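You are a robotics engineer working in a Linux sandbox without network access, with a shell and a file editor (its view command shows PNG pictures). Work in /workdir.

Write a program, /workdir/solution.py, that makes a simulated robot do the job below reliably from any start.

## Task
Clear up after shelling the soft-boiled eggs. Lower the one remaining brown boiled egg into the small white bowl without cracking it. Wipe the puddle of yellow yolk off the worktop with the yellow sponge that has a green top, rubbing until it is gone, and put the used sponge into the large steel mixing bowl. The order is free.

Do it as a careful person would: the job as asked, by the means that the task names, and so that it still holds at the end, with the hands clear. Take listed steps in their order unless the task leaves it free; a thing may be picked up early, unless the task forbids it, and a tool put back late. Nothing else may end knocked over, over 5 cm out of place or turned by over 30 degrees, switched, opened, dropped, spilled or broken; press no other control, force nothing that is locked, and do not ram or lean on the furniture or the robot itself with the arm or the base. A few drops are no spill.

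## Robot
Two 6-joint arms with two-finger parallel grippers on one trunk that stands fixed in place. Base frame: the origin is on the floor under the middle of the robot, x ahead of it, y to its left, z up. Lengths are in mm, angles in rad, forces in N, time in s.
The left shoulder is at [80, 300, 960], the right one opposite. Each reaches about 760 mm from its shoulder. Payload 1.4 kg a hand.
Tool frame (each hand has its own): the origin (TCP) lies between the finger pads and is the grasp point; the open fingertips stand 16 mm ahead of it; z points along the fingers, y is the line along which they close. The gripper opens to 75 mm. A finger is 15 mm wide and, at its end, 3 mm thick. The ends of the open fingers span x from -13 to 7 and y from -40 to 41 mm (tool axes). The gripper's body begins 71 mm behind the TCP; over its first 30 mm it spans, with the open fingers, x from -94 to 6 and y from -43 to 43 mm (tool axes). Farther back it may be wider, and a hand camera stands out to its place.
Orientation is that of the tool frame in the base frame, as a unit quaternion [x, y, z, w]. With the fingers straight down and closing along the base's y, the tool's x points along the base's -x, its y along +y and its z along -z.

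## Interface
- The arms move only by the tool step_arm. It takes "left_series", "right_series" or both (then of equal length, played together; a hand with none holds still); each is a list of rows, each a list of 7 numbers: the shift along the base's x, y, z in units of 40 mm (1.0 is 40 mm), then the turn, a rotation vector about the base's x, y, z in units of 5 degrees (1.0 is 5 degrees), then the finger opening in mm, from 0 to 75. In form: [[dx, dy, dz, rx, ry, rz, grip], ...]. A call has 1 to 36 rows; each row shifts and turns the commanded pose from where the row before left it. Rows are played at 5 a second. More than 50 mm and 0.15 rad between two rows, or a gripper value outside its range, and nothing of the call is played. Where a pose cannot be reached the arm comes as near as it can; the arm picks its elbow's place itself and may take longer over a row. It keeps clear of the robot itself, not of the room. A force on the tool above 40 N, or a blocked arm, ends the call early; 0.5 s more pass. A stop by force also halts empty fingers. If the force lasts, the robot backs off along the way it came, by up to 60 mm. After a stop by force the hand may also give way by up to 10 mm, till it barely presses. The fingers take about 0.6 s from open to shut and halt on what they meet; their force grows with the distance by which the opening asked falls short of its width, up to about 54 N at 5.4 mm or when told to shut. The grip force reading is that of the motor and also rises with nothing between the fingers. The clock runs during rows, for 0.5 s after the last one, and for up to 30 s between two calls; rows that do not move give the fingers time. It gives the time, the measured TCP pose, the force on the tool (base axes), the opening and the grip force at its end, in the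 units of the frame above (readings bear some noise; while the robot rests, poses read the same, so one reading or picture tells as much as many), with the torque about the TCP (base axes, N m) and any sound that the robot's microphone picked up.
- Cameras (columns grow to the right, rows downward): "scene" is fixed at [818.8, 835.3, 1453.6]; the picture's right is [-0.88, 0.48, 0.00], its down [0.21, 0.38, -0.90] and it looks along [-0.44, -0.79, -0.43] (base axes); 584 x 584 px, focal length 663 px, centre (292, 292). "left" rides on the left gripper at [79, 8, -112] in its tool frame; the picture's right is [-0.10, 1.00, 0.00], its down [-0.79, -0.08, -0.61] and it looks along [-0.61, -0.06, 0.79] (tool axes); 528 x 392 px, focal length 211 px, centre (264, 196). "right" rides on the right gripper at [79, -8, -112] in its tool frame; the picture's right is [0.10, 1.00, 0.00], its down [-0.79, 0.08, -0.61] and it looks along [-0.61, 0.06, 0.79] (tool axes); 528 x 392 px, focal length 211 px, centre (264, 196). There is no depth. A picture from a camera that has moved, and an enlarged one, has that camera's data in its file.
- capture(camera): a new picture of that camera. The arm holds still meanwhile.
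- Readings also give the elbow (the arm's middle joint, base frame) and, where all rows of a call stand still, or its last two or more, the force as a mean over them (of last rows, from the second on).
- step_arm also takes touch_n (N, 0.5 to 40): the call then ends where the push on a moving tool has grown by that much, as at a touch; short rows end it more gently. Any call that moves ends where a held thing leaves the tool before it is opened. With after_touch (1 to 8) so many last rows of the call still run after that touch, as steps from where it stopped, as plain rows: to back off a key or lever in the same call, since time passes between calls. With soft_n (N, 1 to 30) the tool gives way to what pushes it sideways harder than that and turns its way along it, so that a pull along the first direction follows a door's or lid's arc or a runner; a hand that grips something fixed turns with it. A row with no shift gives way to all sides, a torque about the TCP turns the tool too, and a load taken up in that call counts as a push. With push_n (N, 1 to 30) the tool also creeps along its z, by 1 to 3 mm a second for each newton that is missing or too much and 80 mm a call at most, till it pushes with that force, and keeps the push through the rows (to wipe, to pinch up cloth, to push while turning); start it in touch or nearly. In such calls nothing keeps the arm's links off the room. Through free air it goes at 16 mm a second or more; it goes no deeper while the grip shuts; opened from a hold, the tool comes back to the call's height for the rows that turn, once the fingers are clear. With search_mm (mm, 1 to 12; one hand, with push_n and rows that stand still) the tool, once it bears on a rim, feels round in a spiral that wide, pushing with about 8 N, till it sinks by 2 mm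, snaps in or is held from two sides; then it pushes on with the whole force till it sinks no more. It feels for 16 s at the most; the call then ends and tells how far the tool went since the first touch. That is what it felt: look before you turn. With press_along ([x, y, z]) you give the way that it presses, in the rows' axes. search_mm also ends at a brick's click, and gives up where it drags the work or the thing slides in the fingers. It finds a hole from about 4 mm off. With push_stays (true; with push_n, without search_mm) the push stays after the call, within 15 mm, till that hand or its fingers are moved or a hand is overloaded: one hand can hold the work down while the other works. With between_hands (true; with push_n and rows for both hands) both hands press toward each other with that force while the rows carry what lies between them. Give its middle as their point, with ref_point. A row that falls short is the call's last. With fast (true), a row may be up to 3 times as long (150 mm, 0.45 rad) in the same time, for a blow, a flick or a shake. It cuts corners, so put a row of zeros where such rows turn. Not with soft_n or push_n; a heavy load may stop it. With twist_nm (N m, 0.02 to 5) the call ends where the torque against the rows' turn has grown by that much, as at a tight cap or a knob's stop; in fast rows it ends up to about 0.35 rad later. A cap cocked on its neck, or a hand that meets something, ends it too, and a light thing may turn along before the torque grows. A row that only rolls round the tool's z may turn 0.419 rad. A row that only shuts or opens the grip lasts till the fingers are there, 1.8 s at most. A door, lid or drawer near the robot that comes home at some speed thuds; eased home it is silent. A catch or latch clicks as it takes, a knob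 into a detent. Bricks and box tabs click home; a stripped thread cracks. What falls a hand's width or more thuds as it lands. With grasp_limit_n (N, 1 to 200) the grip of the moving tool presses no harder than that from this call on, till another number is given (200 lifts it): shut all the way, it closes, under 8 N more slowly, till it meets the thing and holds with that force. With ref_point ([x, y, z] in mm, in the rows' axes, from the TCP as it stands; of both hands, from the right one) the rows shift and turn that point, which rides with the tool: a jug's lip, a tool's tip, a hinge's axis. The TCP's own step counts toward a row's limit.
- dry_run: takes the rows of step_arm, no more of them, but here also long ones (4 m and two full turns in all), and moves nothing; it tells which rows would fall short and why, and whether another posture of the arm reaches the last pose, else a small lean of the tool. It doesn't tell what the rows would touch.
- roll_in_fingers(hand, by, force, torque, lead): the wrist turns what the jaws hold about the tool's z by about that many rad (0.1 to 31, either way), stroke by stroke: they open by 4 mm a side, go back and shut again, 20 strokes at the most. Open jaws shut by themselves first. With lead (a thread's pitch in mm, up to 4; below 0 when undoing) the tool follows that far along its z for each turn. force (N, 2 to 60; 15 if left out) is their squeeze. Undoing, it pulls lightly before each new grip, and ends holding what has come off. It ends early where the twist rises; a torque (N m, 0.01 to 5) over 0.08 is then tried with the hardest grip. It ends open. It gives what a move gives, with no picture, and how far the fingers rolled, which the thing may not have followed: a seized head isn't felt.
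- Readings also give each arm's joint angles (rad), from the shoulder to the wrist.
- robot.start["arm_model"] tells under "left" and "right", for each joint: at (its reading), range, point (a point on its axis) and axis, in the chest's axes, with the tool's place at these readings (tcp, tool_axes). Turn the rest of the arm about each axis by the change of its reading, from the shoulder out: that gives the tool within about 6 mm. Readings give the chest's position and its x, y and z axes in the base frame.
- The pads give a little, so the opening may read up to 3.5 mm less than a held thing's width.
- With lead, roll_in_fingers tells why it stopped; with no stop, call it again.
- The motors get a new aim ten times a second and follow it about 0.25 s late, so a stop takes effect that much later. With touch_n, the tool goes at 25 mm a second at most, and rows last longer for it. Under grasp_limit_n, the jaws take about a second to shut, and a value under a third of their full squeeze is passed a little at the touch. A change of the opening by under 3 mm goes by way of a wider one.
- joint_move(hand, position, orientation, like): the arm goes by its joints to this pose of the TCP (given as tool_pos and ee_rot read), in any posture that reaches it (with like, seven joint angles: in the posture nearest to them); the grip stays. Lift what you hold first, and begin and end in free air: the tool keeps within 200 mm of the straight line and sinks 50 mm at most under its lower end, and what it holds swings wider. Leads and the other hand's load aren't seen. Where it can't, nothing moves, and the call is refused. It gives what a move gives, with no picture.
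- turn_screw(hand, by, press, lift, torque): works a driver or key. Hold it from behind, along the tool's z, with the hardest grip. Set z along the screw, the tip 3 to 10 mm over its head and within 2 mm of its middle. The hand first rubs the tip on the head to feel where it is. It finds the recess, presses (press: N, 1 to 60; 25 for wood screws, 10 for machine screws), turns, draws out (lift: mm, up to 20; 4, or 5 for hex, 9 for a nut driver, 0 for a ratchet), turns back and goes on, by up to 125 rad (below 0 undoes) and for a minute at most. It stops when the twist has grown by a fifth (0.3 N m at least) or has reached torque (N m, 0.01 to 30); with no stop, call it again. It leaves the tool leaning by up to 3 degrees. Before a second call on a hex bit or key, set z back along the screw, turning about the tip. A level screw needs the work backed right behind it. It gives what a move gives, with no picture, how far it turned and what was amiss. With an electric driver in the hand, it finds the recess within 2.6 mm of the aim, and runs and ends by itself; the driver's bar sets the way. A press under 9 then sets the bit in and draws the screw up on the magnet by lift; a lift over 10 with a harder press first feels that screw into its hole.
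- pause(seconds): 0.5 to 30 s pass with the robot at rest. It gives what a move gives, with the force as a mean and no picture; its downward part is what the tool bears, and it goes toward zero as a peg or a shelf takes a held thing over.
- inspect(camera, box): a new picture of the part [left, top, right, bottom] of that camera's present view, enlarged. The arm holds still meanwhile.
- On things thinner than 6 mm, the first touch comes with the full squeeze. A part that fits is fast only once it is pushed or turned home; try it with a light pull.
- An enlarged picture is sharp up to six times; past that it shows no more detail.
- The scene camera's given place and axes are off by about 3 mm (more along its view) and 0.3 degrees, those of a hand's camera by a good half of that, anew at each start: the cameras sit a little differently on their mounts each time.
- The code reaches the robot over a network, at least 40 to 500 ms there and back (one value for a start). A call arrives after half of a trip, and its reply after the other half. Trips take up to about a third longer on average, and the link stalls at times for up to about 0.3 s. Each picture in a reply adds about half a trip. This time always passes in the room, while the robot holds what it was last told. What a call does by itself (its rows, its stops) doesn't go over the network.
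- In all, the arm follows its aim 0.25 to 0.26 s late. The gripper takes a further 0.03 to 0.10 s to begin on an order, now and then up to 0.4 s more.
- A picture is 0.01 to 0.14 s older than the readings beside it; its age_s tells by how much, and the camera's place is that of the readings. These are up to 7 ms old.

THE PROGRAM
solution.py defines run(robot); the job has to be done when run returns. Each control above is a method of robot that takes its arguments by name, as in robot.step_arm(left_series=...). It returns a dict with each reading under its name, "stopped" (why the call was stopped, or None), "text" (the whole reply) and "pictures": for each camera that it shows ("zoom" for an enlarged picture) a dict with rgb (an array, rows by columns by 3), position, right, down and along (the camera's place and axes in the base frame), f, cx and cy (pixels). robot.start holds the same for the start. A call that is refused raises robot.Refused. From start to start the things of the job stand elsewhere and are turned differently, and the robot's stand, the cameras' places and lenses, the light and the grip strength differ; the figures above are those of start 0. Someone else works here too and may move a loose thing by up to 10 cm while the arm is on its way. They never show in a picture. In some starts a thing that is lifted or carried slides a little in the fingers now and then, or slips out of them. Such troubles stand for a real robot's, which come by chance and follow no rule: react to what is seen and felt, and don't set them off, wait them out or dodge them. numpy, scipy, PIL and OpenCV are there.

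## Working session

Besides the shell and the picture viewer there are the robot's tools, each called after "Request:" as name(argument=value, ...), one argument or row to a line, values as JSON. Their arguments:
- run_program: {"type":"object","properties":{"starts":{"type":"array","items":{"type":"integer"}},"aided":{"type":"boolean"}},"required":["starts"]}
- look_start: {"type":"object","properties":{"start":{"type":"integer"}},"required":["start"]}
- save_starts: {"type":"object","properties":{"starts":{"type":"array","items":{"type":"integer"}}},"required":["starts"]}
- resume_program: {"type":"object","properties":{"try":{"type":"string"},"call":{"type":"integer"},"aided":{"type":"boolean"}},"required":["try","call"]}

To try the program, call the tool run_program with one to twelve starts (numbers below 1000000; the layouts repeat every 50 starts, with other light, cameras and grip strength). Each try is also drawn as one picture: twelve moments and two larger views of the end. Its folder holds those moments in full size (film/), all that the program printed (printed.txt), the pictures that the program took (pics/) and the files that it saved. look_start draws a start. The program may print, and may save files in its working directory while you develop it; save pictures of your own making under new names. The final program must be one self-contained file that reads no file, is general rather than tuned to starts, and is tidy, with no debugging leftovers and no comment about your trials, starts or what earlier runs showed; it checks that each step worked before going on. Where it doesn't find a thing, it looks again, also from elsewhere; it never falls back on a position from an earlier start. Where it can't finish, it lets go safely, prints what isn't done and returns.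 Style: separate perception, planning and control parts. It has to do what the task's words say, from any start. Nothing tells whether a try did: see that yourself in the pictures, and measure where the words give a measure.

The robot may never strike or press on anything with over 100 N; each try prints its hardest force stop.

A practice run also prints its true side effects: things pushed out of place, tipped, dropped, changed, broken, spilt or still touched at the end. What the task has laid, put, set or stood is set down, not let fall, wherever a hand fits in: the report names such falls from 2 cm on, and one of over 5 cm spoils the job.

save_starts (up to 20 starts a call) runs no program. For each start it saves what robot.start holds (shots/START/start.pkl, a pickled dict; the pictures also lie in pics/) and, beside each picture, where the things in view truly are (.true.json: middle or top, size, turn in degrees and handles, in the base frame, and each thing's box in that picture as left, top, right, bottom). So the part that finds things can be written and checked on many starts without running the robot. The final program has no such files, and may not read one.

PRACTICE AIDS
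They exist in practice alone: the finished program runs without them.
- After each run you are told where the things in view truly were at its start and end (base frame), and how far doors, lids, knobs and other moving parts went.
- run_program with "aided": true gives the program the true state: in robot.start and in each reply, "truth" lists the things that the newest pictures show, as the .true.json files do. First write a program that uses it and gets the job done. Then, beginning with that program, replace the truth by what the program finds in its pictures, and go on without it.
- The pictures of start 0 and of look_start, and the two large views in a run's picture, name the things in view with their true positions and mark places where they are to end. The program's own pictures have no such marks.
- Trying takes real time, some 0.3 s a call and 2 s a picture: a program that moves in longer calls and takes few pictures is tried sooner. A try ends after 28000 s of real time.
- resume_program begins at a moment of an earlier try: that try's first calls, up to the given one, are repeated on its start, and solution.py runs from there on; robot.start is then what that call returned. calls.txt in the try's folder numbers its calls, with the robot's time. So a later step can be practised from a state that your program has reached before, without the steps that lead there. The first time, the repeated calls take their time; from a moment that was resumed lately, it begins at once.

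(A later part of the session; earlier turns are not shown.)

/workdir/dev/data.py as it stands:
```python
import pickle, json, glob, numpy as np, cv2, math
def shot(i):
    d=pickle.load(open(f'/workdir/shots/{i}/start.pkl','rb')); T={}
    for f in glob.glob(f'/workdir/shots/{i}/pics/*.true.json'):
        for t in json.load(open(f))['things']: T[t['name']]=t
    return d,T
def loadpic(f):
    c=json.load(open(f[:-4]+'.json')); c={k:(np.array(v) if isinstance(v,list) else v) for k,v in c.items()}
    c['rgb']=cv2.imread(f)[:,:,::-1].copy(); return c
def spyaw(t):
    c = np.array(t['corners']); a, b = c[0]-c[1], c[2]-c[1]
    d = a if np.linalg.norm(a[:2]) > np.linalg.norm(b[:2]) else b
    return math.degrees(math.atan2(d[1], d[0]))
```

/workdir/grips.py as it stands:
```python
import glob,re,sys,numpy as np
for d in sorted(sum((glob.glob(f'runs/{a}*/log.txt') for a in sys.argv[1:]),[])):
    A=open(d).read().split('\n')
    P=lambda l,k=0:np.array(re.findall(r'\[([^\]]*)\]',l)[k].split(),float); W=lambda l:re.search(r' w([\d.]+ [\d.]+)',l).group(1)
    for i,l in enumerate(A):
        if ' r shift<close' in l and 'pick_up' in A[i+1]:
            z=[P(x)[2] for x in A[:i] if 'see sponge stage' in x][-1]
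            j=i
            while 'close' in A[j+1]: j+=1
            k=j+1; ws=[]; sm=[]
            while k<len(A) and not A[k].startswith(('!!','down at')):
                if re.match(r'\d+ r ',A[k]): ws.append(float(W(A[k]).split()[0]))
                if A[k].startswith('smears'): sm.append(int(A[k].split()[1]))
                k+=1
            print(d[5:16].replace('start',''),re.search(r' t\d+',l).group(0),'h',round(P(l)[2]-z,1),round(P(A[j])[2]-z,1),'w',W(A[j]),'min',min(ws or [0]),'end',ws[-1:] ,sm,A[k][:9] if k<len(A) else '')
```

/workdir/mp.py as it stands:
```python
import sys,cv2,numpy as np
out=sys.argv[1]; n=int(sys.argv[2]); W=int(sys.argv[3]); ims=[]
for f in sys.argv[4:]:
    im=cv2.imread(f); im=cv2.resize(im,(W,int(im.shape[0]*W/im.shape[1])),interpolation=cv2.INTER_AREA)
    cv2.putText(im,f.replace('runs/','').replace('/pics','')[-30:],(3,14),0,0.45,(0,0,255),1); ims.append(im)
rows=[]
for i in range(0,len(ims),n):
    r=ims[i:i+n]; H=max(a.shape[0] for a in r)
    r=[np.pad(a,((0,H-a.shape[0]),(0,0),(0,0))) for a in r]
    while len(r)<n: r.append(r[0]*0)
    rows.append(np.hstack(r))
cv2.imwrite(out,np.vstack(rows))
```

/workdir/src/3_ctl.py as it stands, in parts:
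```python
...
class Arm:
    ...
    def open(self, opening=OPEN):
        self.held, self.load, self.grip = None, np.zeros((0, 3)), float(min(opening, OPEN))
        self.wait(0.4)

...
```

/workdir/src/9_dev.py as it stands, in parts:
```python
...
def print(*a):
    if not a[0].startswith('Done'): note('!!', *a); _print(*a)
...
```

```bash
cd /workdir; cut -c1-170 runs/017_start13/log.txt | grep -n -B4 '!! Setback' | grep -v 'view\|likeness' | sed -n 1,40p; python3 grips.py 017
```

```text
98-89 r wait<close<pick_up 2 [581.1  16.9 940. ] h42 t43 lag [-1 -1 -6] F4 w35.9 5.3 | [582  14 918] y43 936.0 tool [16 -3 15] 
99-90 r wait<close<pick_up 2 [581.1  16.9 940.1] h42 t43 lag [-1 -1 -6] F4 w35.9 5.3 | [582  14 918] y43 936.0 tool [16 -3 15] 
100-92 r pick_up<attempt 7 [572.2   6.1 960.5] h42 t42 lag [-8 -5 18] F11 w33.5 5.4 | [574   5 932] y45 953.0 tool [19 -2 22] 
101-94 r travel<stand_by 21 [ 566.5   -0.  1013.3] h41 t42 lag [-118  -27    1] F12 w20.8 0.0 | [583   3 919] y55 937.0 tool [53 -8 80] {'stopped in row 6 (right hand)': 'the
102:!! Setback: stopped in row 6 (right hand): the held thing left the tool; the commanded pose is now the measured one
--
209-MOVED steel mixing bowl [483.0, -222.0, 965.0] [487.0, -236.0, 958.0]
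210-202 r pick_up<attempt 7 [572.1  -2.1 959.4] h45 t43 lag [-8 -5 12] F5 w31.1 6.7 | [574   0 933] y49 957.0 tool [16  0 21] 
211-MOVED steel mixing bowl [487.0, -236.0, 958.0] [489.0, -251.0, 950.0]
212-204 r travel<stand_by 23 [ 558.7   -8.6 1010.8] h45 t42 lag [-113  -20    3] F13 w19.2 0.0 | [596 -13 929] y76 951.0 tool [ 37 -29  76] {'stopped in row 5 (right hand)': 
213:!! Setback: stopped in row 5 (right hand): the held thing left the tool; the commanded pose is now the measured one
--
309-318 r wait<close<pick_up 2 [578.7  16.1 926.2] h45 t41 lag [1 2 3] F1 w50.2 6.0 | [581  12 918] y44 936.0 tool [ 6 -5  5] 
310-319 r wait<close<pick_up 2 [578.7  16.1 926.2] h45 t41 lag [1 2 3] F1 w50.2 5.3 | [581  12 918] y45 936.0 tool [ 6 -5  5] 
311-321 r pick_up<attempt 7 [570.5   3.1 947.5] h44 t41 lag [-7 -1 26] F8 w39.2 8.1 | [572   3 933] y47 956.0 tool [ 9 -1 12] 
312-325 r travel<stand_by 22 [ 499.4  -17.  1009.4] h44 t44 lag [-52 -11  -9] F12 w22.7 0.1 | [581  11 918] y46 936.0 tool [  8 -34 121] {'stopped in row 18 (right hand)': 't
313:!! Setback: stopped in row 18 (right hand): the held thing left the tool; the commanded pose is now the measured one
--
386-406 r wait<close<pick_up 2 [579.6  18.6 932. ] h44 t43 lag [-4  0 -5] F1 w45.4 5.7 | [581  14 917] y43 935.0 tool [12 -4 10] 
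387-407 r wait<close<pick_up 2 [579.6  18.7 932.1] h44 t43 lag [-4  0 -5] F1 w45.4 5.8 | [581  14 917] y43 935.0 tool [12 -4 10] 
388-410 r pick_up<attempt 7 [570.5   6.3 955.5] h44 t42 lag [-11  -3  16] F9 w32.4 9.0 | [573   4 935] y46 957.0 tool [14 -3 15] 
389-412 r travel<stand_by 20 [ 564.8    1.6 1013.7] h44 t43 lag [-116  -28   -8] F7 w16.2 0.0 | [595  -9 930] y68 955.0 tool [ 47 -27  72] {'stopped in row 8 (right hand)': '
390:!! Setback: stopped in row 8 (right hand): the held thing left the tool; the commanded pose is now the measured one
--
496-547 r nudge<make_grippable 6 [575.8  10.4 953.7] h17 t45 lag [-2  0 -2] F7 w31.6 0.0 | [582   8 918] y46 936.0 tool [21 -5 29] 
497-548 r shift<nudge 3 [576.6  10.4 953.6] h16 t45 lag [-1  0 -2] F5 w31.6 0.1 | [582   8 918] y46 936.0 tool [22 -4 28] 
498-550 r shift<nudge 9 [ 573.9    7.7 1015.4] h16 t44 lag [0 2 1] F12 w31.6 0.0 | [582   8 919] y47 937.0 tool [61 -3 75] 
499-552 r wait<open<nudge 2 [ 573.8    7.9 1004.6] h16 t43 lag [ 0  2 11] F2 w74.8 0.0 | [582   8 919] y47 937.0 tool [52 -3 68] 
500:!! Setback: the sponge lies where the fingers cannot get round it
--
586-668 r nudge<make_grippable 6 [574.7   9.  954.7] h16 t44 lag [-1  1  0] F8 w31.6 0.1 | [582   8 918] y46 936.0 tool [21 -3 31] 
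587-669 r shift<nudge 3 [575.6   8.2 954.3] h16 t44 lag [-1  1  0] F6 w31.6 0.0 | [582   8 918] y46 936.0 tool [21 -2 30] 
588-672 r shift<nudge 10 [ 574.6    7.  1017.5] h16 t44 lag [-2  2  1] F7 w31.6 0.1 | [582   8 919] y47 937.0 tool [63 -2 76] 
589-673 r wait<open<nudge 2 [ 574.3    7.6 1018.3] h16 t44 lag [-1  1  0] F7 w74.5 0.0 | [582   8 919] y47 937.0 tool [63 -3 77] 
590:!! Setback: the sponge lies where the fingers cannot get round it
--
676-791 r nudge<make_grippable 6 [572.    8.4 954.8] h16 t44 lag [0 2 0] F9 w31.9 0.1 | [582   8 919] y46 936.0 tool [18 -4 32] 
677-792 r shift<nudge 3 [572.6   8.  954.9] h16 t44 lag [-1  1  0] F2 w31.9 0.1 | [582   8 919] y46 936.0 tool [18 -3 32] 
678-795 r shift<nudge 9 [ 572.     7.2 1018.5] h16 t44 lag [0 2 2] F9 w31.9 0.1 | [582   8 919] y47 937.0 tool [62 -3 79] 
679-796 r wait<open<nudge 2 [ 572.8    6.9 1013.7] h16 t44 lag [-1  2  6] F1 w74.8 0.1 | [582   8 919] y47 937.0 tool [59 -2 75] 
017_13  t42 h 15.1 19.0 w 35.9 5.3 min 20.8 end [20.8] [] !! Setbac
017_13  t41 h 3.4 2.5 w 50.2 5.3 min 22.7 end [22.7] [] !! Setbac
017_13  t42 h 9.1 9.1 w 45.4 5.8 min 16.2 end [16.2] [] !! Setbac
017_18  t32 h 13.9 15.4 w 44.9 5.7 min 38.7 end [39.0] [2816, 0] down at [
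017_19  t48 h 14.7 17.4 w 44.0 6.0 min 39.6 end [39.6] [2803, 0] down at [
017_20  t50 h 15.5 17.6 w 38.1 5.2 min 35.1 end [35.4] [3419, 0] down at [
017_21  t29 h 15.0 15.7 w 42.2 5.6 min 37.2 end [37.5] [2760, 18, 32, 14, 19, 0] down at [
017_22  t45 h 15.9 19.1 w 37.4 6.2 min 37.4 end [37.4] [2882, 0] down at [
017_23  t38 h 13.5 16.3 w 42.4 4.9 min 39.4 end [39.6] [3767, 2552, 613, 430, 23, 0] down at [
017_25  t35 h 14.9 16.8 w 42.4 5.8 min 41.3 end [41.4] [2820, 358, 0] down at [
017_26  t40 h 14.3 17.2 w 36.5 5.3 min 36.5 end [36.8] [2716, 220, 0] down at [
```

View /workdir/runs/017_start13/film.png

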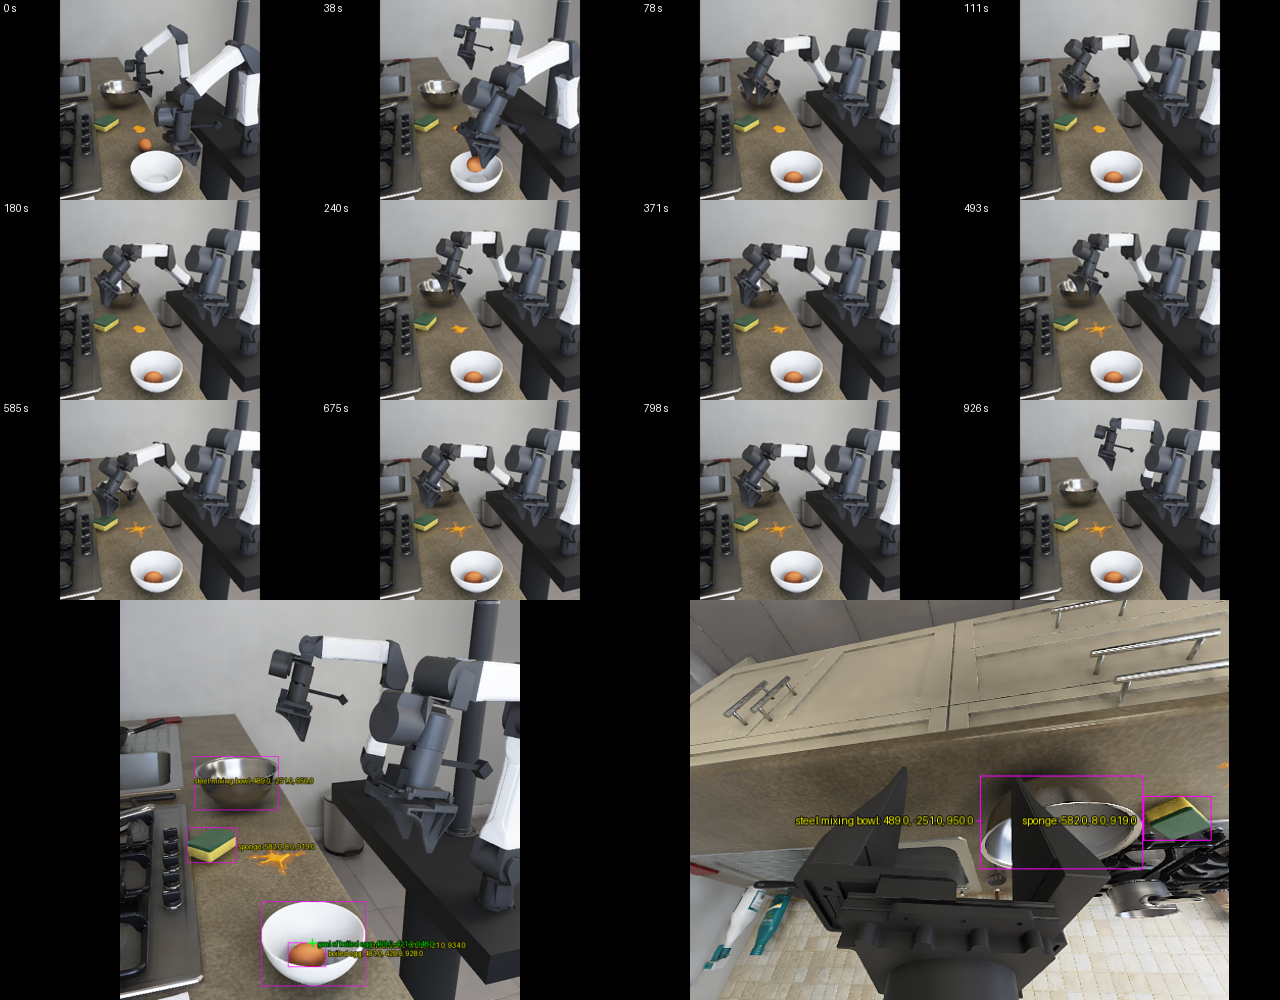

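```bash
cd /workdir; cut -c1-170 runs/017_start24/log.txt | grep -v '^  view\|likeness' | awk 'f||/see sponge locate/{f=1; print}' | sed -n '1,40p'; grep -n 'step_arm\|capture' runs/017_start13/calls.txt | sed -n '50,75p' | cut -c1-150
```

```text
  see sponge locate [683.9 -58.3 913.1] 129 err [-0.1  3.7 -7.9] -5
213 r travel<look_round 22 [ 579.  -102.  1095.6] h20 t52 lag [ 2  4 -3] F8 w75.0 0.1 | [684 -62 921] y-46 940.0 tool [ 69   1 196] 
yolk None None
216 r travel<look_round 10 [ 434.5 -234.  1091.2] h9 t26 lag [-3 -4  2] F3 w75.0 0.0 | [684 -62 921] y-46 940.0 tool [-171  129  273] 
yolk None [548.3  26.6 900. ]
220 r travel<sight_sponge 14 [ 630.4  -79.2 1032.6] h21 t54 lag [ 2  1 -5] F1 w75.0 0.0 | [684 -62 921] y-46 940.0 tool [ 57  -3 111] 
  see sponge sight [685.3 -56.9 920.8] 135 err [ 1.3  5.1 -0.2] 1
sponge grasp cost 615.47
nudge 11.05 (52, 0) 0.00 [-82.2   0.    0. ] 30.00
222 r wait<open<nudge 2 [ 630.8  -78.8 1032.7] h21 t54 lag [ 2  1 -5] F1 w32.0 0.1 | [684 -62 921] y-46 940.0 tool [ 58  -3 111] 
224 r travel<nudge 8 [ 660.   -67.4 1005.2] h21 t53 lag [-1  0 -7] F6 w32.0 0.1 | [684 -62 921] y-46 940.0 tool [52 -3 70] 
226 r reach<nudge 7 [673. -62. 968.] h21 t52 lag [ 0  1 -8] F5 w32.0 0.1 | [684 -62 921] y-46 940.0 tool [31 -4 37] 
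228 r nudge<make_grippable 5 [679.3 -59.4 943.7] h21 t54 lag [ -5  -1 -18] F14 w32.0 0.0 | [686 -60 917] y-49 935.0 tool [18 -3 20] 
232 r nudge<make_grippable 15 [586.4 -64.  920.8] h51 t52 lag [ 0 -1  5] F6 w32.0 0.0 | [684 -63 925] y-45 945.0 tool [-42 -75  46] 
233 r shift<nudge 3 [586.5 -64.3 920.6] h51 t52 lag [0 0 5] F2 w32.0 0.2 | [684 -63 925] y-45 946.0 tool [-42 -75  46] 
235 r shift<nudge 7 [586.5 -65.  980.6] h51 t51 lag [ 0  1 10] F3 w32.0 0.1 | [684 -63 925] y-45 946.0 tool [  3 -74  84] 
236 r wait<open<nudge 2 [586.1 -64.1 985.6] h51 t51 lag [0 0 5] F3 w74.5 0.1 | [684 -63 925] y-45 946.0 tool [  8 -76  86] 
239 r travel<sight_sponge 8 [ 544.3  -79.7 1029.7] h25 t39 lag [-1  0 -2] F3 w74.5 0.0 | [684 -63 925] y-45 946.0 tool [-39 -43 165] 
  see sponge sight [690.  -58.9 922.8] 138 err [ 6.   4.1 -2.2] 3
241 r travel<sight_sponge 6 [ 635.8  -77.  1032.4] h21 t56 lag [ 3 -2 -4] F5 w74.5 0.0 | [684 -63 925] y-45 946.0 tool [ 61  -4 102] 
  see sponge sight [688.3 -62.  924.4] 136 err [ 4.3  1.  -0.6] 1
sponge grasp cost 579.74
nudge 11.35 (52, 0) 0.00 [-84.   0.   0.] 30.00
244 r wait<open<nudge 2 [ 636.1  -77.4 1032.6] h21 t56 lag [ 3 -1 -5] F3 w32.2 0.0 | [684 -63 925] y-45 946.0 tool [ 61  -4 102] 
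246 r travel<nudge 8 [ 659.9  -69.3 1007.2] h21 t53 lag [ 0 -3 -6] F6 w32.2 0.0 | [684 -63 925] y-45 946.0 tool [50 -3 70] 
248 r reach<nudge 7 [675.4 -68.6 970.8] h21 t52 lag [ 1 -1 -7] F5 w32.2 0.1 | [684 -63 925] y-45 946.0 tool [30  2 36] 
250 r nudge<make_grippable 5 [682.1 -65.6 944.4] h21 t54 lag [ -3  -2 -14] F9 w32.2 0.0 | [685 -62 917] y-46 935.0 tool [20  2 19] 
254 r nudge<make_grippable 15 [588.7 -71.6 923.3] h50 t51 lag [ 0 -1  7] F3 w32.2 0.0 | [684 -63 925] y-46 945.0 tool [-44 -68  51] 
255 r shift<nudge 3 [588.6 -71.6 923.3] h50 t51 lag [0 0 7] F2 w32.2 0.0 | [685 -63 926] y-46 946.0 tool [-45 -69  51] 
257 r shift<nudge 7 [589.3 -71.2 985.4] h50 t51 lag [-1 -1 10] F2 w32.2 0.0 | [685 -63 926] y-46 946.0 tool [  3 -69  90] 
258 r wait<open<nudge 2 [588.9 -70.4 986.3] h51 t51 lag [ 0 -1  9] F4 w75.0 0.1 | [685 -63 926] y-46 946.0 tool [  4 -70  90] 
261 r travel<sight_sponge 8 [ 545.   -84.4 1029.1] h24 t39 lag [-1  0 -1] F4 w75.0 0.1 | [685 -63 926] y-46 946.0 tool [-42 -39 166] 
  see sponge sight [689.9 -58.9 922.3] 135 err [ 4.9  4.1 -3.7] 1
263 r travel<sight_sponge 6 [ 636.1  -75.7 1035.4] h21 t56 lag [ 2 -3 -7] F3 w75.0 0.0 | [685 -63 926] y-46 946.0 tool [ 63  -6 102] 
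  see sponge sight [688.3 -62.3 924.8] 135 err [ 3.3  0.7 -1.2] 1
sponge grasp cost 600.61
nudge 11.37 (52, 0) 0.00 [-84.   0.   0.] 30.00
266 r wait<open<nudge 2 [ 637.6  -75.3 1031.1] h21 t56 lag [ 1 -3 -3] F4 w32.4 0.0 | [685 -63 926] y-46 946.0 tool [60 -5 99] 
269 r travel<nudge 8 [ 660.6  -70.  1009.9] h21 t53 lag [ 0 -3 -8] F2 w32.4 0.1 | [685 -63 926] y-46 946.0 tool [52 -2 71] 
271 r reach<nudge 7 [675.7 -66.2 969.1] h21 t52 lag [ 2 -3 -7] F1 w32.4 0.0 | [685 -63 926] y-46 946.0 tool [28  0 34] 
50:50 80.1 s step_arm
51:51 80.2 s capture
52:52 82.2 s step_arm
53:53 82.2 s capture
54:54 84.3 s step_arm
55:55 85.5 s step_arm
56:56 89.3 s step_arm
57:57 90.2 s step_arm
58:58 92.2 s step_arm
59:59 93.9 s step_arm
60:60 95.0 s step_arm
61:61 95.9 s step_arm
62:62 96.9 s step_arm
63:63 97.9 s step_arm
64:64 98.8 s step_arm
65:65 99.8 s step_arm
66:66 101.2 s step_arm
67:67 102.6 s step_arm
68:68 102.7 s capture
69:69 105.1 s step_arm
70:70 105.1 s capture
71:71 110.5 s step_arm
72:72 112.4 s step_arm
73:73 114.3 s step_arm
74:74 116.0 s step_arm
75:75 118.6 s step_arm
```

```bash
cd /workdir; cat vm.py; grep -n '  view' runs/017_start13/log.txt | sed -n '9,20p'; ls runs/017_start13/film runs/017_start13/pics | head -40; cut -c1-150 runs/014_start13/log.txt | grep -B1 'Setback' | grep ' r ' | head -12
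```

```text
import sys,cv2,pickle,numpy as np
# vm.py OUT ncols width run:idx,idx ...
out=sys.argv[1]; n=int(sys.argv[2]); W=int(sys.argv[3]); ims=[]
import glob
for a in sys.argv[4:]:
    r,ids=a.split(':'); r=r.split('_'); d=f'runs/{r[0]}_start{r[1]}'
    for i in ids.split(','):
        v=pickle.load(open(f'{d}/view{int(i):02d}.pkl','rb')); im=v['rgb'][...,::-1].copy()
        im=cv2.resize(im,(W,int(im.shape[0]*W/im.shape[1])),interpolation=cv2.INTER_AREA)
        cv2.putText(im,f"{r[0]}_{r[1]} {i} {v['tag']}",(3,14),0,0.45,(0,0,255),1); ims.append(im)
rows=[]
for i in range(0,len(ims),n):
    r=ims[i:i+n]; H=max(a.shape[0] for a in r)
    r=[np.pad(a,((0,H-a.shape[0]),(0,0),(0,0))) for a in r]
    while len(r)<n: r.append(r[0]*0)
    rows.append(np.hstack(r))
cv2.imwrite(out,np.vstack(rows))
66:  view 8 look_round offsets [-0.1  0.5 -0.1 -2.8]
70:  view 9 sight_sponge offsets [-0.   0.6 -0.2 -2.8]
84:  view 10 sight_sponge offsets [-0.6  1.  -0.2 -3.5]
89:  view 11 hover offsets [-0.7  1.  -0.2 -3.5]
93:  view 12 hover offsets [-0.7  1.  -0.2 -3.5]
115:  view 13 sight_sponge offsets [-0.6  1.1 -0.2 -3.4]
129:  view 14 sight_sponge offsets [-0.6  1.1 -0.2 -3.4]
133:  view 15 sight_sponge offsets [-0.6  1.1 -0.2 -3.5]
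147:  view 16 sight_sponge offsets [-0.6  1.1 -0.2 -3.5]
161:  view 17 sight_sponge offsets [-0.6  1.1 -0.2 -3.4]
175:  view 18 sight_sponge offsets [-0.6  1.1 -0.2 -3.4]
180:  view 19 hover offsets [-0.6  1.1 -0.1 -3.4]
runs/017_start13/film:
00_0s.png
01_38s.png
02_78s.png
03_111s.png
04_180s.png
05_240s.png
06_371s.png
07_493s.png
08_585s.png
09_675s.png
10_798s.png
11_926s.png

runs/017_start13/pics:
000_left.json
000_left.png
000_right.json
000_right.png
000_scene.json
000_scene.png
006_scene.json
006_scene.png
008_left.json
008_left.png
011_left.json
011_left.png
013_left.json
013_left.png
015_left.json
015_left.png
020_left.json
020_left.png
024_left.json
024_left.png
026_left.json
026_left.png
039_left.json
039_left.png
041_scene.json
64 r travel<stand_by 14 [ 551.3  -12.8 1021.1] h44 t52 lag [-104  -52  -32] F2 w21.1 0.0 | [580  13 918] y42 936.0 tool [57  0 94] {'stopped in row 5 
91 r travel<stand_by 11 [ 525.6  -22.8 1028.7] h43 t41 lag [-78 -42 -54] F12 w32.1 0.1 | [588   1 928] y55 949.0 tool [ 20 -25 116] {'stopped in row 8
138 r travel<stand_by 12 [ 567.6   -5.4 1003. ] h44 t51 lag [-117  -57  -11] F5 w15.1 0.1 | [588   1 927] y55 947.0 tool [47 -9 62] {'stopped in row 4
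185 r travel<stand_by 14 [ 568.1   -8.4 1030.5] h46 t52 lag [-119  -55  -48] F3 w26.7 0.0 | [597 -11 932] y71 957.0 tool [ 67 -22  75] {'stopped in ro
252 r travel<stand_by 12 [ 553.1  -10.5 1022.7] h47 t50 lag [-105  -54  -44] F3 w31.6 0.0 | [581  14 919] y41 937.0 tool [56 -4 95] {'stopped in row 5
278 r travel<stand_by 8 [ 564.3   -0.1 1021.7] h40 t44 lag [-114  -62  -34] F7 w19.2 0.0 | [582  12 919] y44 938.0 tool [57 -2 88] {'stopped in row 4 
309 r travel<stand_by 12 [ 551.4   -8.3 1022.9] h43 t51 lag [-103  -55  -39] F10 w27.0 0.1 | [600 -13 933] y74 959.0 tool [ 50 -36  81] {'stopped in r
397 r travel<stand_by 14 [ 564.9   -5.3 1032.3] h48 t52 lag [-116  -59  -46] F9 w24.6 0.1 | [602 -15 933] y78 960.0 tool [ 67 -34  76] {'stopped in ro
```

```bash
cd /workdir; grep -n '  view' runs/017_start24/log.txt | grep sight_sponge | head -4; python3 vm.py m.png 2 700 017_13:12,13 017_24:$(grep '  view' runs/017_start24/log.txt | grep sight_sponge | head -3 | awk '{print $2}' | sed -n '1p;3p' | paste -sd,)
```

```text
395:  view 80 sight_sponge offsets [-0.2 -0.7 -0.3 -3.2]
409:  view 81 sight_sponge offsets [-0.4 -0.5 -0.2 -3.4]
416:  view 82 sight_sponge offsets [-0.3 -0.5 -0.2 -3.4]
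433:  view 83 sight_sponge offsets [-0.4 -0.4 -0.2 -3.5]
```

View /workdir/m.png

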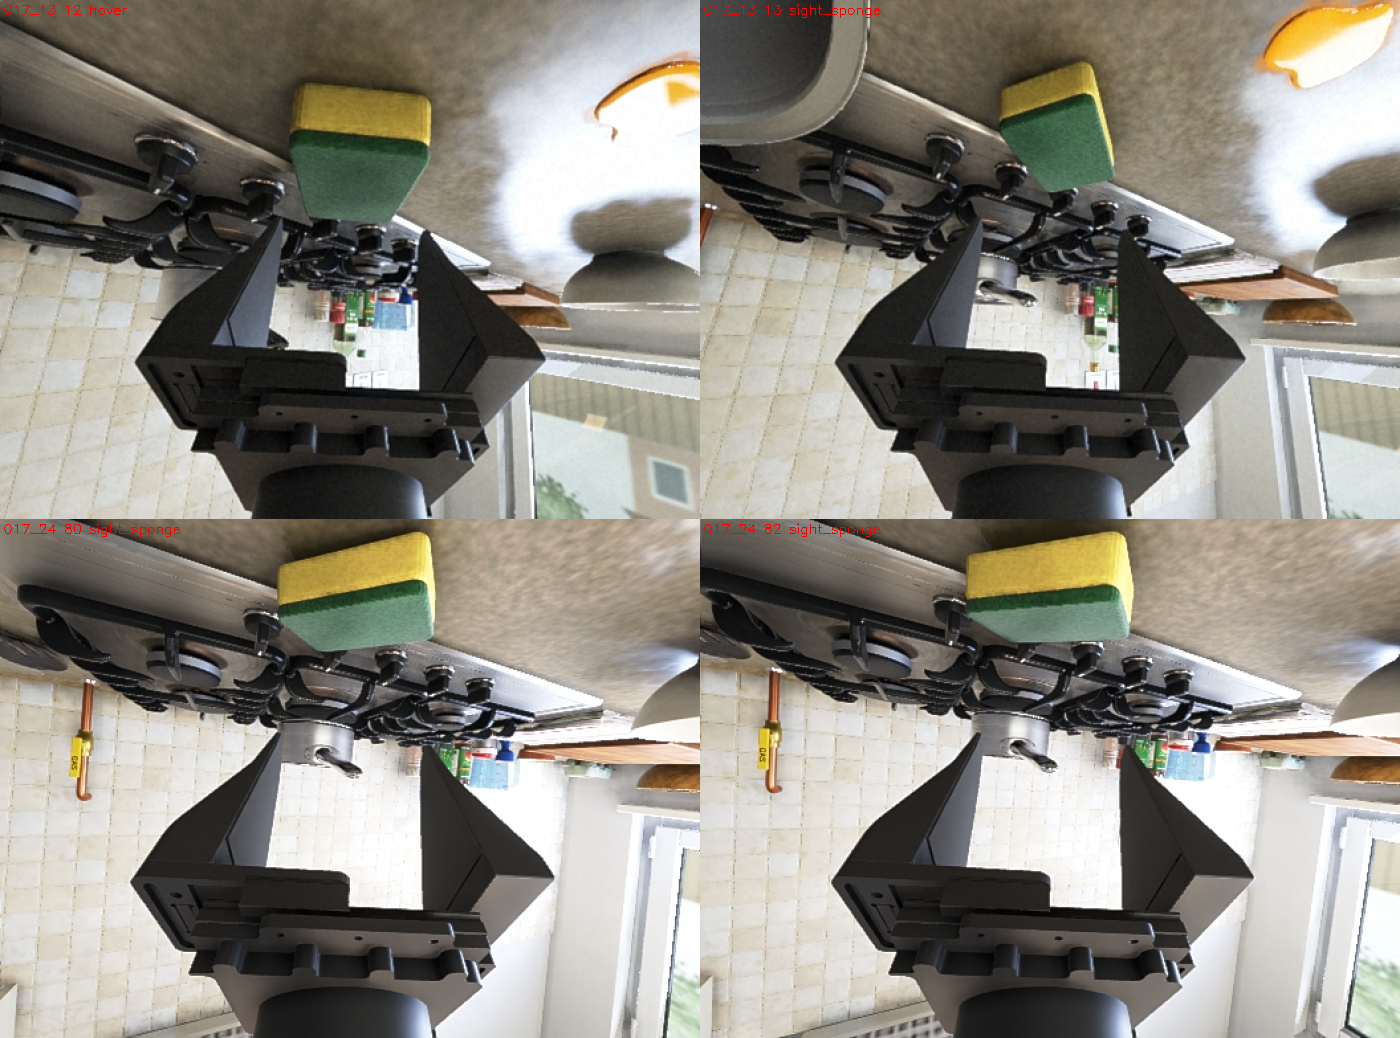

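```bash
cd /workdir; cat dev/load.py | head -30; python3 - <<'E'
import json,glob,numpy as np
for s in range(40):
    f=glob.glob(f'shots/{s}/pics/*scene*.true.json')
    if not f: continue
    t=json.load(open(f[0])); t=t if isinstance(t,list) else t.get('things',t)
    d={x['name']:x for x in t}
    sp=d.get('sponge'); egg=d.get('boiled egg')
    if not sp or not egg: print(s,'missing',list(d)); continue
    c=np.array(sp['corners']) if 'corners' in sp else None
    kn=[x for x in t if 'knob' in x['name']]
    print(s, sp['centre'], sp.get('top_z'), 'maxx-egg', None if c is None else c[:,0].max()-egg['centre'][0], 'knob-egg', [k['centre'][0]-egg['centre'][0] for k in kn][:1], 'maxx-knob', (c[:,0].max()-kn[0]['centre'][0]) if kn and c is not None else '')
print(sp)
E
```

```text
import sys,pickle,json,glob
sys.path.insert(0,'/workdir/dev')
def note(*a): pass
exec(''.join(open(f'/workdir/src/{n}').read() for n in ('0_head.py','1_perc.py','2_plan.py')))
np.set_printoptions(precision=1,suppress=True,linewidth=200)
from data import *
def model_of(st,side):
    j=np.array(st["arm_model"][side]["point"])+st["chest position"]
    return ArmModel(np.array([*j[0,:2],j[1,2]]))
0 [472.0, -70.0, 916.0] 932.0 maxx-egg 65.0 knob-egg [209.0] maxx-knob -144.0
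1 [608.0, -102.0, 916.0] 932.0 maxx-egg 94.0 knob-egg [209.0] maxx-knob -115.0
2 [764.0, -26.0, 916.0] 932.0 maxx-egg 135.0 knob-egg [] maxx-knob 
3 [414.0, -122.0, 916.0] 932.0 maxx-egg 2.0 knob-egg [209.0] maxx-knob -207.0
4 [543.0, -72.0, 916.0] 932.0 maxx-egg 128.0 knob-egg [209.0] maxx-knob -81.0
5 [611.0, -117.0, 916.0] 932.0 maxx-egg 146.0 knob-egg [209.0] maxx-knob -63.0
6 [726.0, -78.0, 916.0] 932.0 maxx-egg 165.0 knob-egg [209.0] maxx-knob -44.0
7 [520.0, -152.0, 916.0] 932.0 maxx-egg -5.0 knob-egg [209.0] maxx-knob -214.0
8 [639.0, -127.0, 916.0] 932.0 maxx-egg 79.0 knob-egg [209.0] maxx-knob -130.0
9 [659.0, -180.0, 916.0] 932.0 maxx-egg 153.0 knob-egg [209.0] maxx-knob -56.0
10 [635.0, -62.0, 916.0] 932.0 maxx-egg 109.0 knob-egg [209.0] maxx-knob -100.0
11 [659.0, -182.0, 916.0] 932.0 maxx-egg 153.0 knob-egg [209.0] maxx-knob -56.0
12 [545.0, -203.0, 916.0] 932.0 maxx-egg 34.0 knob-egg [209.0] maxx-knob -175.0
13 [581.0, 11.0, 916.0] 933.0 maxx-egg 174.0 knob-egg [209.0] maxx-knob -35.0
14 [611.0, -38.0, 916.0] 932.0 maxx-egg 98.0 knob-egg [209.0] maxx-knob -111.0
15 [389.0, -155.0, 916.0] 932.0 maxx-egg -23.0 knob-egg [209.0] maxx-knob -232.0
16 [582.0, -127.0, 916.0] 932.0 maxx-egg 21.0 knob-egg [209.0] maxx-knob -188.0
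17 [588.0, -93.0, 916.0] 932.0 maxx-egg 75.0 knob-egg [209.0] maxx-knob -134.0
18 [397.0, -61.0, 916.0] 932.0 maxx-egg -11.0 knob-egg [209.0] maxx-knob -220.0
19 [618.0, -135.0, 916.0] 932.0 maxx-egg 53.0 knob-egg [209.0] maxx-knob -156.0
20 [620.0, -183.0, 916.0] 932.0 maxx-egg 114.0 knob-egg [] maxx-knob 
21 [522.0, -55.0, 916.0] 932.0 maxx-egg 163.0 knob-egg [209.0] maxx-knob -46.0
22 [517.0, -87.0, 916.0] 932.0 maxx-egg 6.0 knob-egg [209.0] maxx-knob -203.0
23 [592.0, -71.0, 916.0] 932.0 maxx-egg 114.0 knob-egg [209.0] maxx-knob -95.0
24 [684.0, -62.0, 921.0] 940.0 maxx-egg 177.0 knob-egg [] maxx-knob 
25 [499.0, -54.0, 916.0] 932.0 maxx-egg 92.0 knob-egg [209.0] maxx-knob -117.0
26 [599.0, -182.0, 916.0] 932.0 maxx-egg 69.0 knob-egg [209.0] maxx-knob -140.0
27 [363.0, -145.0, 916.0] 932.0 maxx-egg 2.0 knob-egg [209.0] maxx-knob -207.0
28 [498.0, -76.0, 916.0] 932.0 maxx-egg 85.0 knob-egg [209.0] maxx-knob -124.0
29 [512.0, -80.0, 916.0] 932.0 maxx-egg 97.0 knob-egg [209.0] maxx-knob -112.0
30 [551.0, -84.0, 916.0] 932.0 maxx-egg 44.0 knob-egg [209.0] maxx-knob -165.0
31 [639.0, -176.0, 916.0] 932.0 maxx-egg 133.0 knob-egg [209.0] maxx-knob -76.0
32 [492.0, -182.0, 916.0] 932.0 maxx-egg 85.0 knob-egg [209.0] maxx-knob -124.0
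33 [540.0, -127.0, 916.0] 932.0 maxx-egg -38.0 knob-egg [209.0] maxx-knob -247.0
34 [533.0, -64.0, 916.0] 932.0 maxx-egg 18.0 knob-egg [209.0] maxx-knob -191.0
35 [669.0, -132.0, 916.0] 932.0 maxx-egg 154.0 knob-egg [209.0] maxx-knob -55.0
36 [611.0, -115.0, 916.0] 932.0 maxx-egg 154.0 knob-egg [209.0] maxx-knob -55.0
37 [509.0, -104.0, 916.0] 932.0 maxx-egg 96.0 knob-egg [209.0] maxx-knob -113.0
38 [530.0, -75.0, 916.0] 932.0 maxx-egg 16.0 knob-egg [209.0] maxx-knob -193.0
39 [688.0, -67.0, 933.0] 962.0 maxx-egg 182.0 knob-egg [209.0] maxx-knob -27.0
{'name': 'sponge', 'centre': [688.0, -67.0, 933.0], 'corners': [[742.0, -54.0, 930.0], [653.0, -24.0, 927.0], [634.0, -80.0, 936.0], [722.0, -110.0, 939.0]], 'top_z': 962.0, 'box': [185, 270, 239, 301]}
```

```bash
cd /workdir; cat > dev/exp_head.py <<'E'
import numpy as np, math
from scipy.spatial.transform import Rotation
np.set_printoptions(precision=0, suppress=True, linewidth=200)
class Ex:
    def __init__(s, robot, side='right', grip=0.0):
        s.r, s.side, s.grip = robot, side, grip; s.show('start', robot.start)
    def show(s, tag, r):
        s.last = r
        t = [x for x in r.get('truth', []) if x['name'] == 'sponge']
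        if t: s.t = t[0]
        print(tag, np.array(r[s.side+'_tool_pos']), 'F', np.array(r[s.side+'_force']), 'w', r[s.side+'_width'], (t[0]['centre'], t[0].get('top_z')) if t else None, r.get('stopped') or '')
    def go(s, d, n=4, turn=(0,0,0), **k):
        rows = [[*(np.array(d)/40/n).tolist(), *(np.array(turn)/5/n).tolist(), s.grip]]*n
        s.show(str(d), s.r.step_arm(**{s.side+'_series': rows}, **k))
    def zoom(s, p, half=45, cam='scene'):
        v = s.r.capture(camera=cam)['pictures'][cam]
        l = np.array([v['right'], v['down'], v['along']]) @ (np.array(p) - v['position'])
        u, w = l[0]/l[2]*v['f']+v['cx'], l[1]/l[2]*v['f']+v['cy']
        s.r.inspect(camera=cam, box=[int(max(u-half,0)), int(max(w-half,0)), int(u+half), int(w+half)])
E
cat dev/exp_head.py > solution.py; cat >> solution.py <<'E'
def run(robot):
    e = Ex(robot)
    e.zoom([590, 15, 930])
    e.go((0,0,0), 2, grasp_limit_n=25)
    for i in range(6):
        e.go((-14,0,0), 3)
        if i in (1,3): e.zoom([590, 15, 930])
    e.go((0,0,60), 5)
    e.zoom([560, 15, 950], 60)
E
```

```text
(no output)
```

Request:
resume_program(
  try="017_start13",
  call=57,
  aided=true,
)

```text
start 13: the program ran to its end; ended at 102 s after 16 calls; force stops 0; side effects: sponge is still touched; sponge was laid on the spill, not wiped over it; picture: runs/018_start13/film.png
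truly, at the start (base frame, mm): boiled egg middle [460.0, 237.0, 920.0], turned -70.0 degrees; cereal bowl middle [469.0, 421.0, 934.0], turned -165.0 degrees; sponge middle [581.0, 11.0, 916.0]; steel mixing bowl middle [486.0, -224.0, 950.0], turned -8.0 degrees; back left burner knob middle [669.0, 197.0, 916.0], turned to 0.0 degrees (shut 0.0, open 150.0); front left burner knob middle [669.0, 131.0, 916.0], turned to 0.0 degrees (shut 0.0, open 150.0); middle burner knob middle [669.0, 65.0, 916.0], turned to 0.0 degrees (shut 0.0, open 150.0)
truly, at the end (base frame, mm): boiled egg middle [481.0, 428.0, 928.0], turned 4.0 degrees; cereal bowl middle [469.0, 421.0, 934.0], turned -165.0 degrees; sponge middle [557.0, -4.0, 939.0]; steel mixing bowl middle [486.0, -224.0, 950.0], turned -8.0 degrees; front right burner knob middle [669.0, -1.0, 916.0], turned to 0.0 degrees (shut 0.0, open 150.0); middle burner knob middle [669.0, 65.0, 916.0], turned to 0.0 degrees (shut 0.0, open 150.0); back right burner knob middle [669.0, -67.0, 916.0], turned to 0.0 degrees (shut 0.0, open 150.0); front left burner knob middle [669.0, 131.0, 916.0], turned to 0.0 degrees (shut 0.0, open 150.0); back left burner knob middle [669.0, 197.0, 916.0], turned to 0.0 degrees (shut 0.0, open 150.0); top wide unit pan drawer middle [686.0, -35.0, 775.0], slid to 0.0 (shut 0.0, open 660.0); medium burner cap middle [800.0, -141.0, 935.0], turned -90.0 degrees; medium burner crown middle [800.0, -140.0, 926.0], turned -90.0 degrees; small saucepan middle [839.0, 56.0, 996.0], turned -175.0 degrees; wok burner cap middle [904.0, 64.0, 932.0], turned -90.0 degrees; wok burner crown middle [903.0, 65.0, 924.0], turned -90.0 degrees; centre pan support middle [907.0, 65.0, 927.0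], turned -90.0 degrees
truly, parts that move: back left burner knob turns from 0 (shut) to 150 (open) degrees: 0 at the start, 0 to 0 on the way, 0 at the end; front left burner knob turns from 0 (shut) to 150 (open) degrees: 0 at the start, 0 to 0 on the way, 0 at the end; middle burner knob turns from 0 (shut) to 150 (open) degrees: 0 at the start, 0 to 0 on the way, 0 at the end; front right burner knob turns from 0 (shut) to 150 (open) degrees: 0 at the start, 0 to 0 on the way, 0 at the end; back right burner knob turns from 0 (shut) to 150 (open) degrees: 0 at the start, 0 to 0 on the way, 0 at the end; top narrow unit drawer slides from 0 (shut) to 660 (open) mm: 0 at the start, 0 to 0 on the way, 0 at the end; top wide unit pan drawer slides from 0 (shut) to 660 (open) mm: 0 at the start, 0 to 0 on the way, 0 at the end; second narrow unit drawer slides from 0 (shut) to 660 (open) mm: 0 at the start, 0 to 0 on the way, 0 at the end
start [581.  17. 940.] F [-4. -2.  0.] w 35.9 ([582.0, 14.0, 918.0], 936.0) 
(0, 0, 0) [584.  18. 944.] F [9. 5. 4.] w 17.0 ([584.0, 15.0, 920.0], 939.0) 
(-14, 0, 0) [579.  20. 948.] F [11.  5.  4.] w 5.1 ([584.0, 13.0, 920.0], 942.0) 
(-14, 0, 0) [572.  20. 948.] F [4. 2. 1.] w 5.1 ([580.0, 12.0, 919.0], 943.0) 
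(-14, 0, 0) [564.  18. 949.] F [11.  4.  1.] w 5.1 ([574.0, 10.0, 920.0], 944.0) 
(-14, 0, 0) [558.  16. 950.] F [11.  4.  0.] w 5.1 ([569.0, 8.0, 920.0], 945.0) 
(-14, 0, 0) [550.  14. 951.] F [17.  7. -1.] w 5.1 ([564.0, 6.0, 920.0], 945.0) 
(-14, 0, 0) [543.  12. 951.] F [15.  5. -2.] w 5.1 ([559.0, 4.0, 921.0], 946.0) 
(0, 0, 60) [533.   6. 985.] F [  6.  -2. -10.] w 3.8 ([557.0, -4.0, 939.0], 977.0)
```

```bash
cd /workdir; ls runs/018_start13/pics/*zoom*png; python3 mp.py m.png 4 380 runs/018_start13/pics/*zoom*.png
```

```text
runs/018_start13/pics/075_zoom.png
runs/018_start13/pics/080_zoom.png
runs/018_start13/pics/084_zoom.png
runs/018_start13/pics/089_zoom.png
```

View /workdir/m.png

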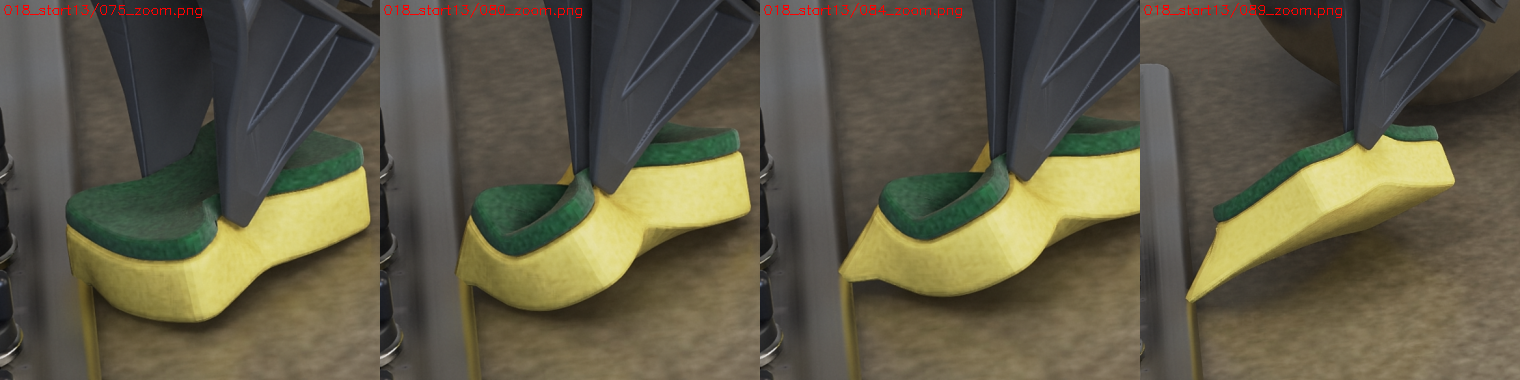

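```bash
cd /workdir; cat dev/exp_head.py > solution.py; cat >> solution.py <<'E'
def run(robot):
    e = Ex(robot)
    e.zoom([630, 20, 905], 20)
    e.go((0,0,-6), 2, grasp_limit_n=50)
    e.go((-60,0,0), 6)
    e.go((-30,0,0), 6)
    e.zoom([630, 20, 905], 20)
    for i in range(3):
        e.go((0,0,0), 25)
        e.zoom([630, 20, 905], 20)
    for i in range(3):
        e.go((-20,0,0), 5)
        e.go((0,0,0), 10)
        e.zoom([630, 20, 905], 20)
E
```

```text
(no output)
```

Request:
resume_program(
  try="017_start13",
  call=57,
  aided=true,
)

```text
start 13: the program ran to its end; ended at 126 s after 28 calls; force stops 0; side effects: sponge is still touched; picture: runs/019_start13/film.png
truly, at the start (base frame, mm): boiled egg middle [460.0, 237.0, 920.0], turned -70.0 degrees; cereal bowl middle [469.0, 421.0, 934.0], turned -165.0 degrees; sponge middle [581.0, 11.0, 916.0]; steel mixing bowl middle [486.0, -224.0, 950.0], turned -8.0 degrees; back left burner knob middle [669.0, 197.0, 916.0], turned to 0.0 degrees (shut 0.0, open 150.0); front left burner knob middle [669.0, 131.0, 916.0], turned to 0.0 degrees (shut 0.0, open 150.0); middle burner knob middle [669.0, 65.0, 916.0], turned to 0.0 degrees (shut 0.0, open 150.0)
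truly, at the end (base frame, mm): boiled egg middle [481.0, 428.0, 928.0], turned 4.0 degrees; cereal bowl middle [469.0, 421.0, 934.0], turned -165.0 degrees; sponge middle [456.0, 18.0, 920.0]; steel mixing bowl middle [486.0, -224.0, 950.0], turned -8.0 degrees; front right burner knob middle [669.0, -1.0, 916.0], turned to 0.0 degrees (shut 0.0, open 150.0); middle burner knob middle [669.0, 65.0, 916.0], turned to 0.0 degrees (shut 0.0, open 150.0); back right burner knob middle [669.0, -67.0, 916.0], turned to 0.0 degrees (shut 0.0, open 150.0); front left burner knob middle [669.0, 131.0, 916.0], turned to 0.0 degrees (shut 0.0, open 150.0); back left burner knob middle [669.0, 197.0, 916.0], turned to 0.0 degrees (shut 0.0, open 150.0); top wide unit pan drawer middle [686.0, -35.0, 775.0], slid to 0.0 (shut 0.0, open 660.0); medium burner cap middle [800.0, -141.0, 935.0], turned -90.0 degrees; medium burner crown middle [800.0, -140.0, 926.0], turned -90.0 degrees; small burner cap middle [798.0, 268.0, 935.0], turned -90.0 degrees; small burner crown middle [798.0, 269.0, 926.0], turned -90.0 degrees; small saucepan middle [839.0, 56.0, 996.0], turned -175.0 degrees
truly, parts that move: back left burner knob turns from 0 (shut) to 150 (open) degrees: 0 at the start, 0 to 0 on the way, 0 at the end; front left burner knob turns from 0 (shut) to 150 (open) degrees: 0 at the start, 0 to 0 on the way, 0 at the end; middle burner knob turns from 0 (shut) to 150 (open) degrees: 0 at the start, 0 to 0 on the way, 0 at the end; front right burner knob turns from 0 (shut) to 150 (open) degrees: 0 at the start, 0 to 0 on the way, 0 at the end; back right burner knob turns from 0 (shut) to 150 (open) degrees: 0 at the start, 0 to 0 on the way, 0 at the end; top wide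 unit pan drawer slides from 0 (shut) to 660 (open) mm: 0 at the start, 0 to 0 on the way, 0 at the end
start [581.  17. 940.] F [-4. -2.  0.] w 35.9 ([582.0, 14.0, 918.0], 936.0) 
(0, 0, -6) [587.  21. 947.] F [10.  6.  6.] w 5.1 ([588.0, 14.0, 920.0], 945.0) 
(-60, 0, 0) [559.  16. 948.] F [16.  7.  1.] w 2.7 ([568.0, 8.0, 920.0], 942.0) 
(-30, 0, 0) [543.  12. 949.] F [17.  5. -3.] w 2.7 ([557.0, 3.0, 920.0], 943.0) 
(0, 0, 0) [543.  12. 949.] F [16.  4. -2.] w 2.7 ([557.0, 3.0, 920.0], 943.0) 
(0, 0, 0) [543.  12. 949.] F [15.  4. -3.] w 2.7 ([556.0, 3.0, 920.0], 943.0) 
(0, 0, 0) [542.  12. 949.] F [15.  3. -2.] w 2.7 ([556.0, 3.0, 920.0], 943.0) 
(-20, 0, 0) [532.   9. 950.] F [22.  5. -4.] w 2.7 ([550.0, 1.0, 921.0], 944.0) 
(0, 0, 0) [532.  10. 950.] F [19.  6. -4.] w 2.7 ([549.0, 1.0, 921.0], 944.0) 
(-20, 0, 0) [523.   8. 953.] F [24.  6. -6.] w 2.7 ([544.0, -1.0, 923.0], 949.0) 
(0, 0, 0) [523.   8. 953.] F [24.  5. -6.] w 2.7 ([544.0, -1.0, 923.0], 949.0) 
(-20, 0, 0) [450.  24. 947.] F [3. 3. 2.] w 2.4 ([457.0, 18.0, 920.0], 942.0) 
(0, 0, 0) [450.  24. 947.] F [2. 2. 2.] w 2.4 ([456.0, 18.0, 920.0], 942.0)
```

```bash
cd /workdir; python3 mp.py m.png 4 300 runs/019_start13/pics/*zoom*.png
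```

```text
(no output)
```

View /workdir/m.png

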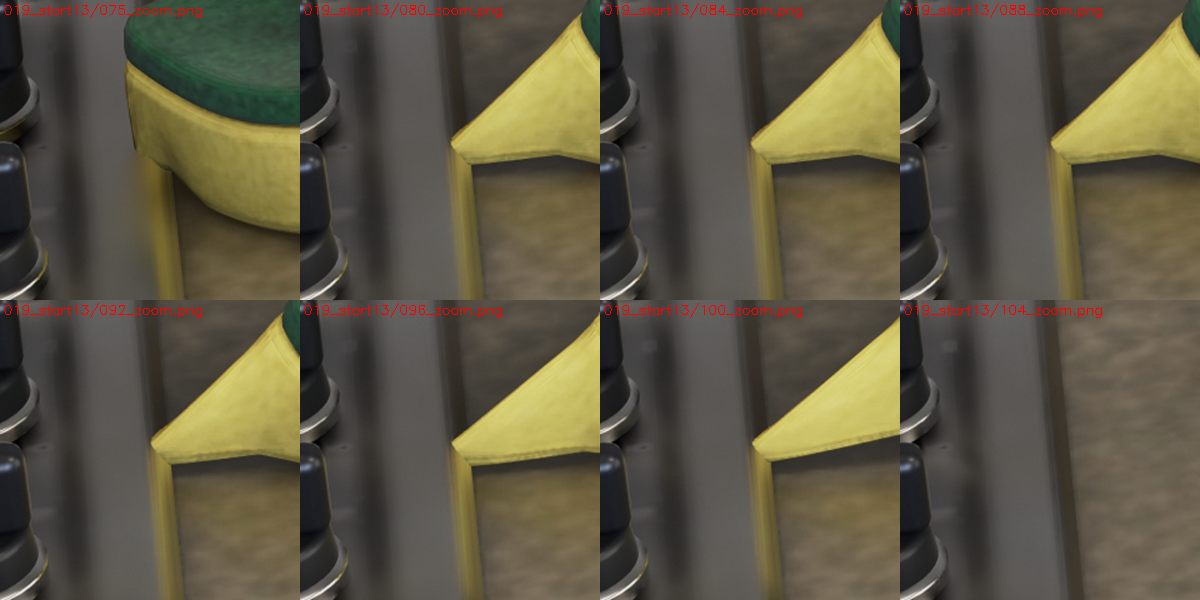

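```bash
cd /workdir; cat dev/exp_head.py > solution.py; cat >> solution.py <<'E'
def run(robot):
    e = Ex(robot)
    e.go((0,0,-6), 2, grasp_limit_n=50)
    d = np.array([-0.7,0,0.7])
    e.go(d*50, 6)
    for i in range(10):
        e.go(d*15, 3)
E
```

```text
(no output)
```

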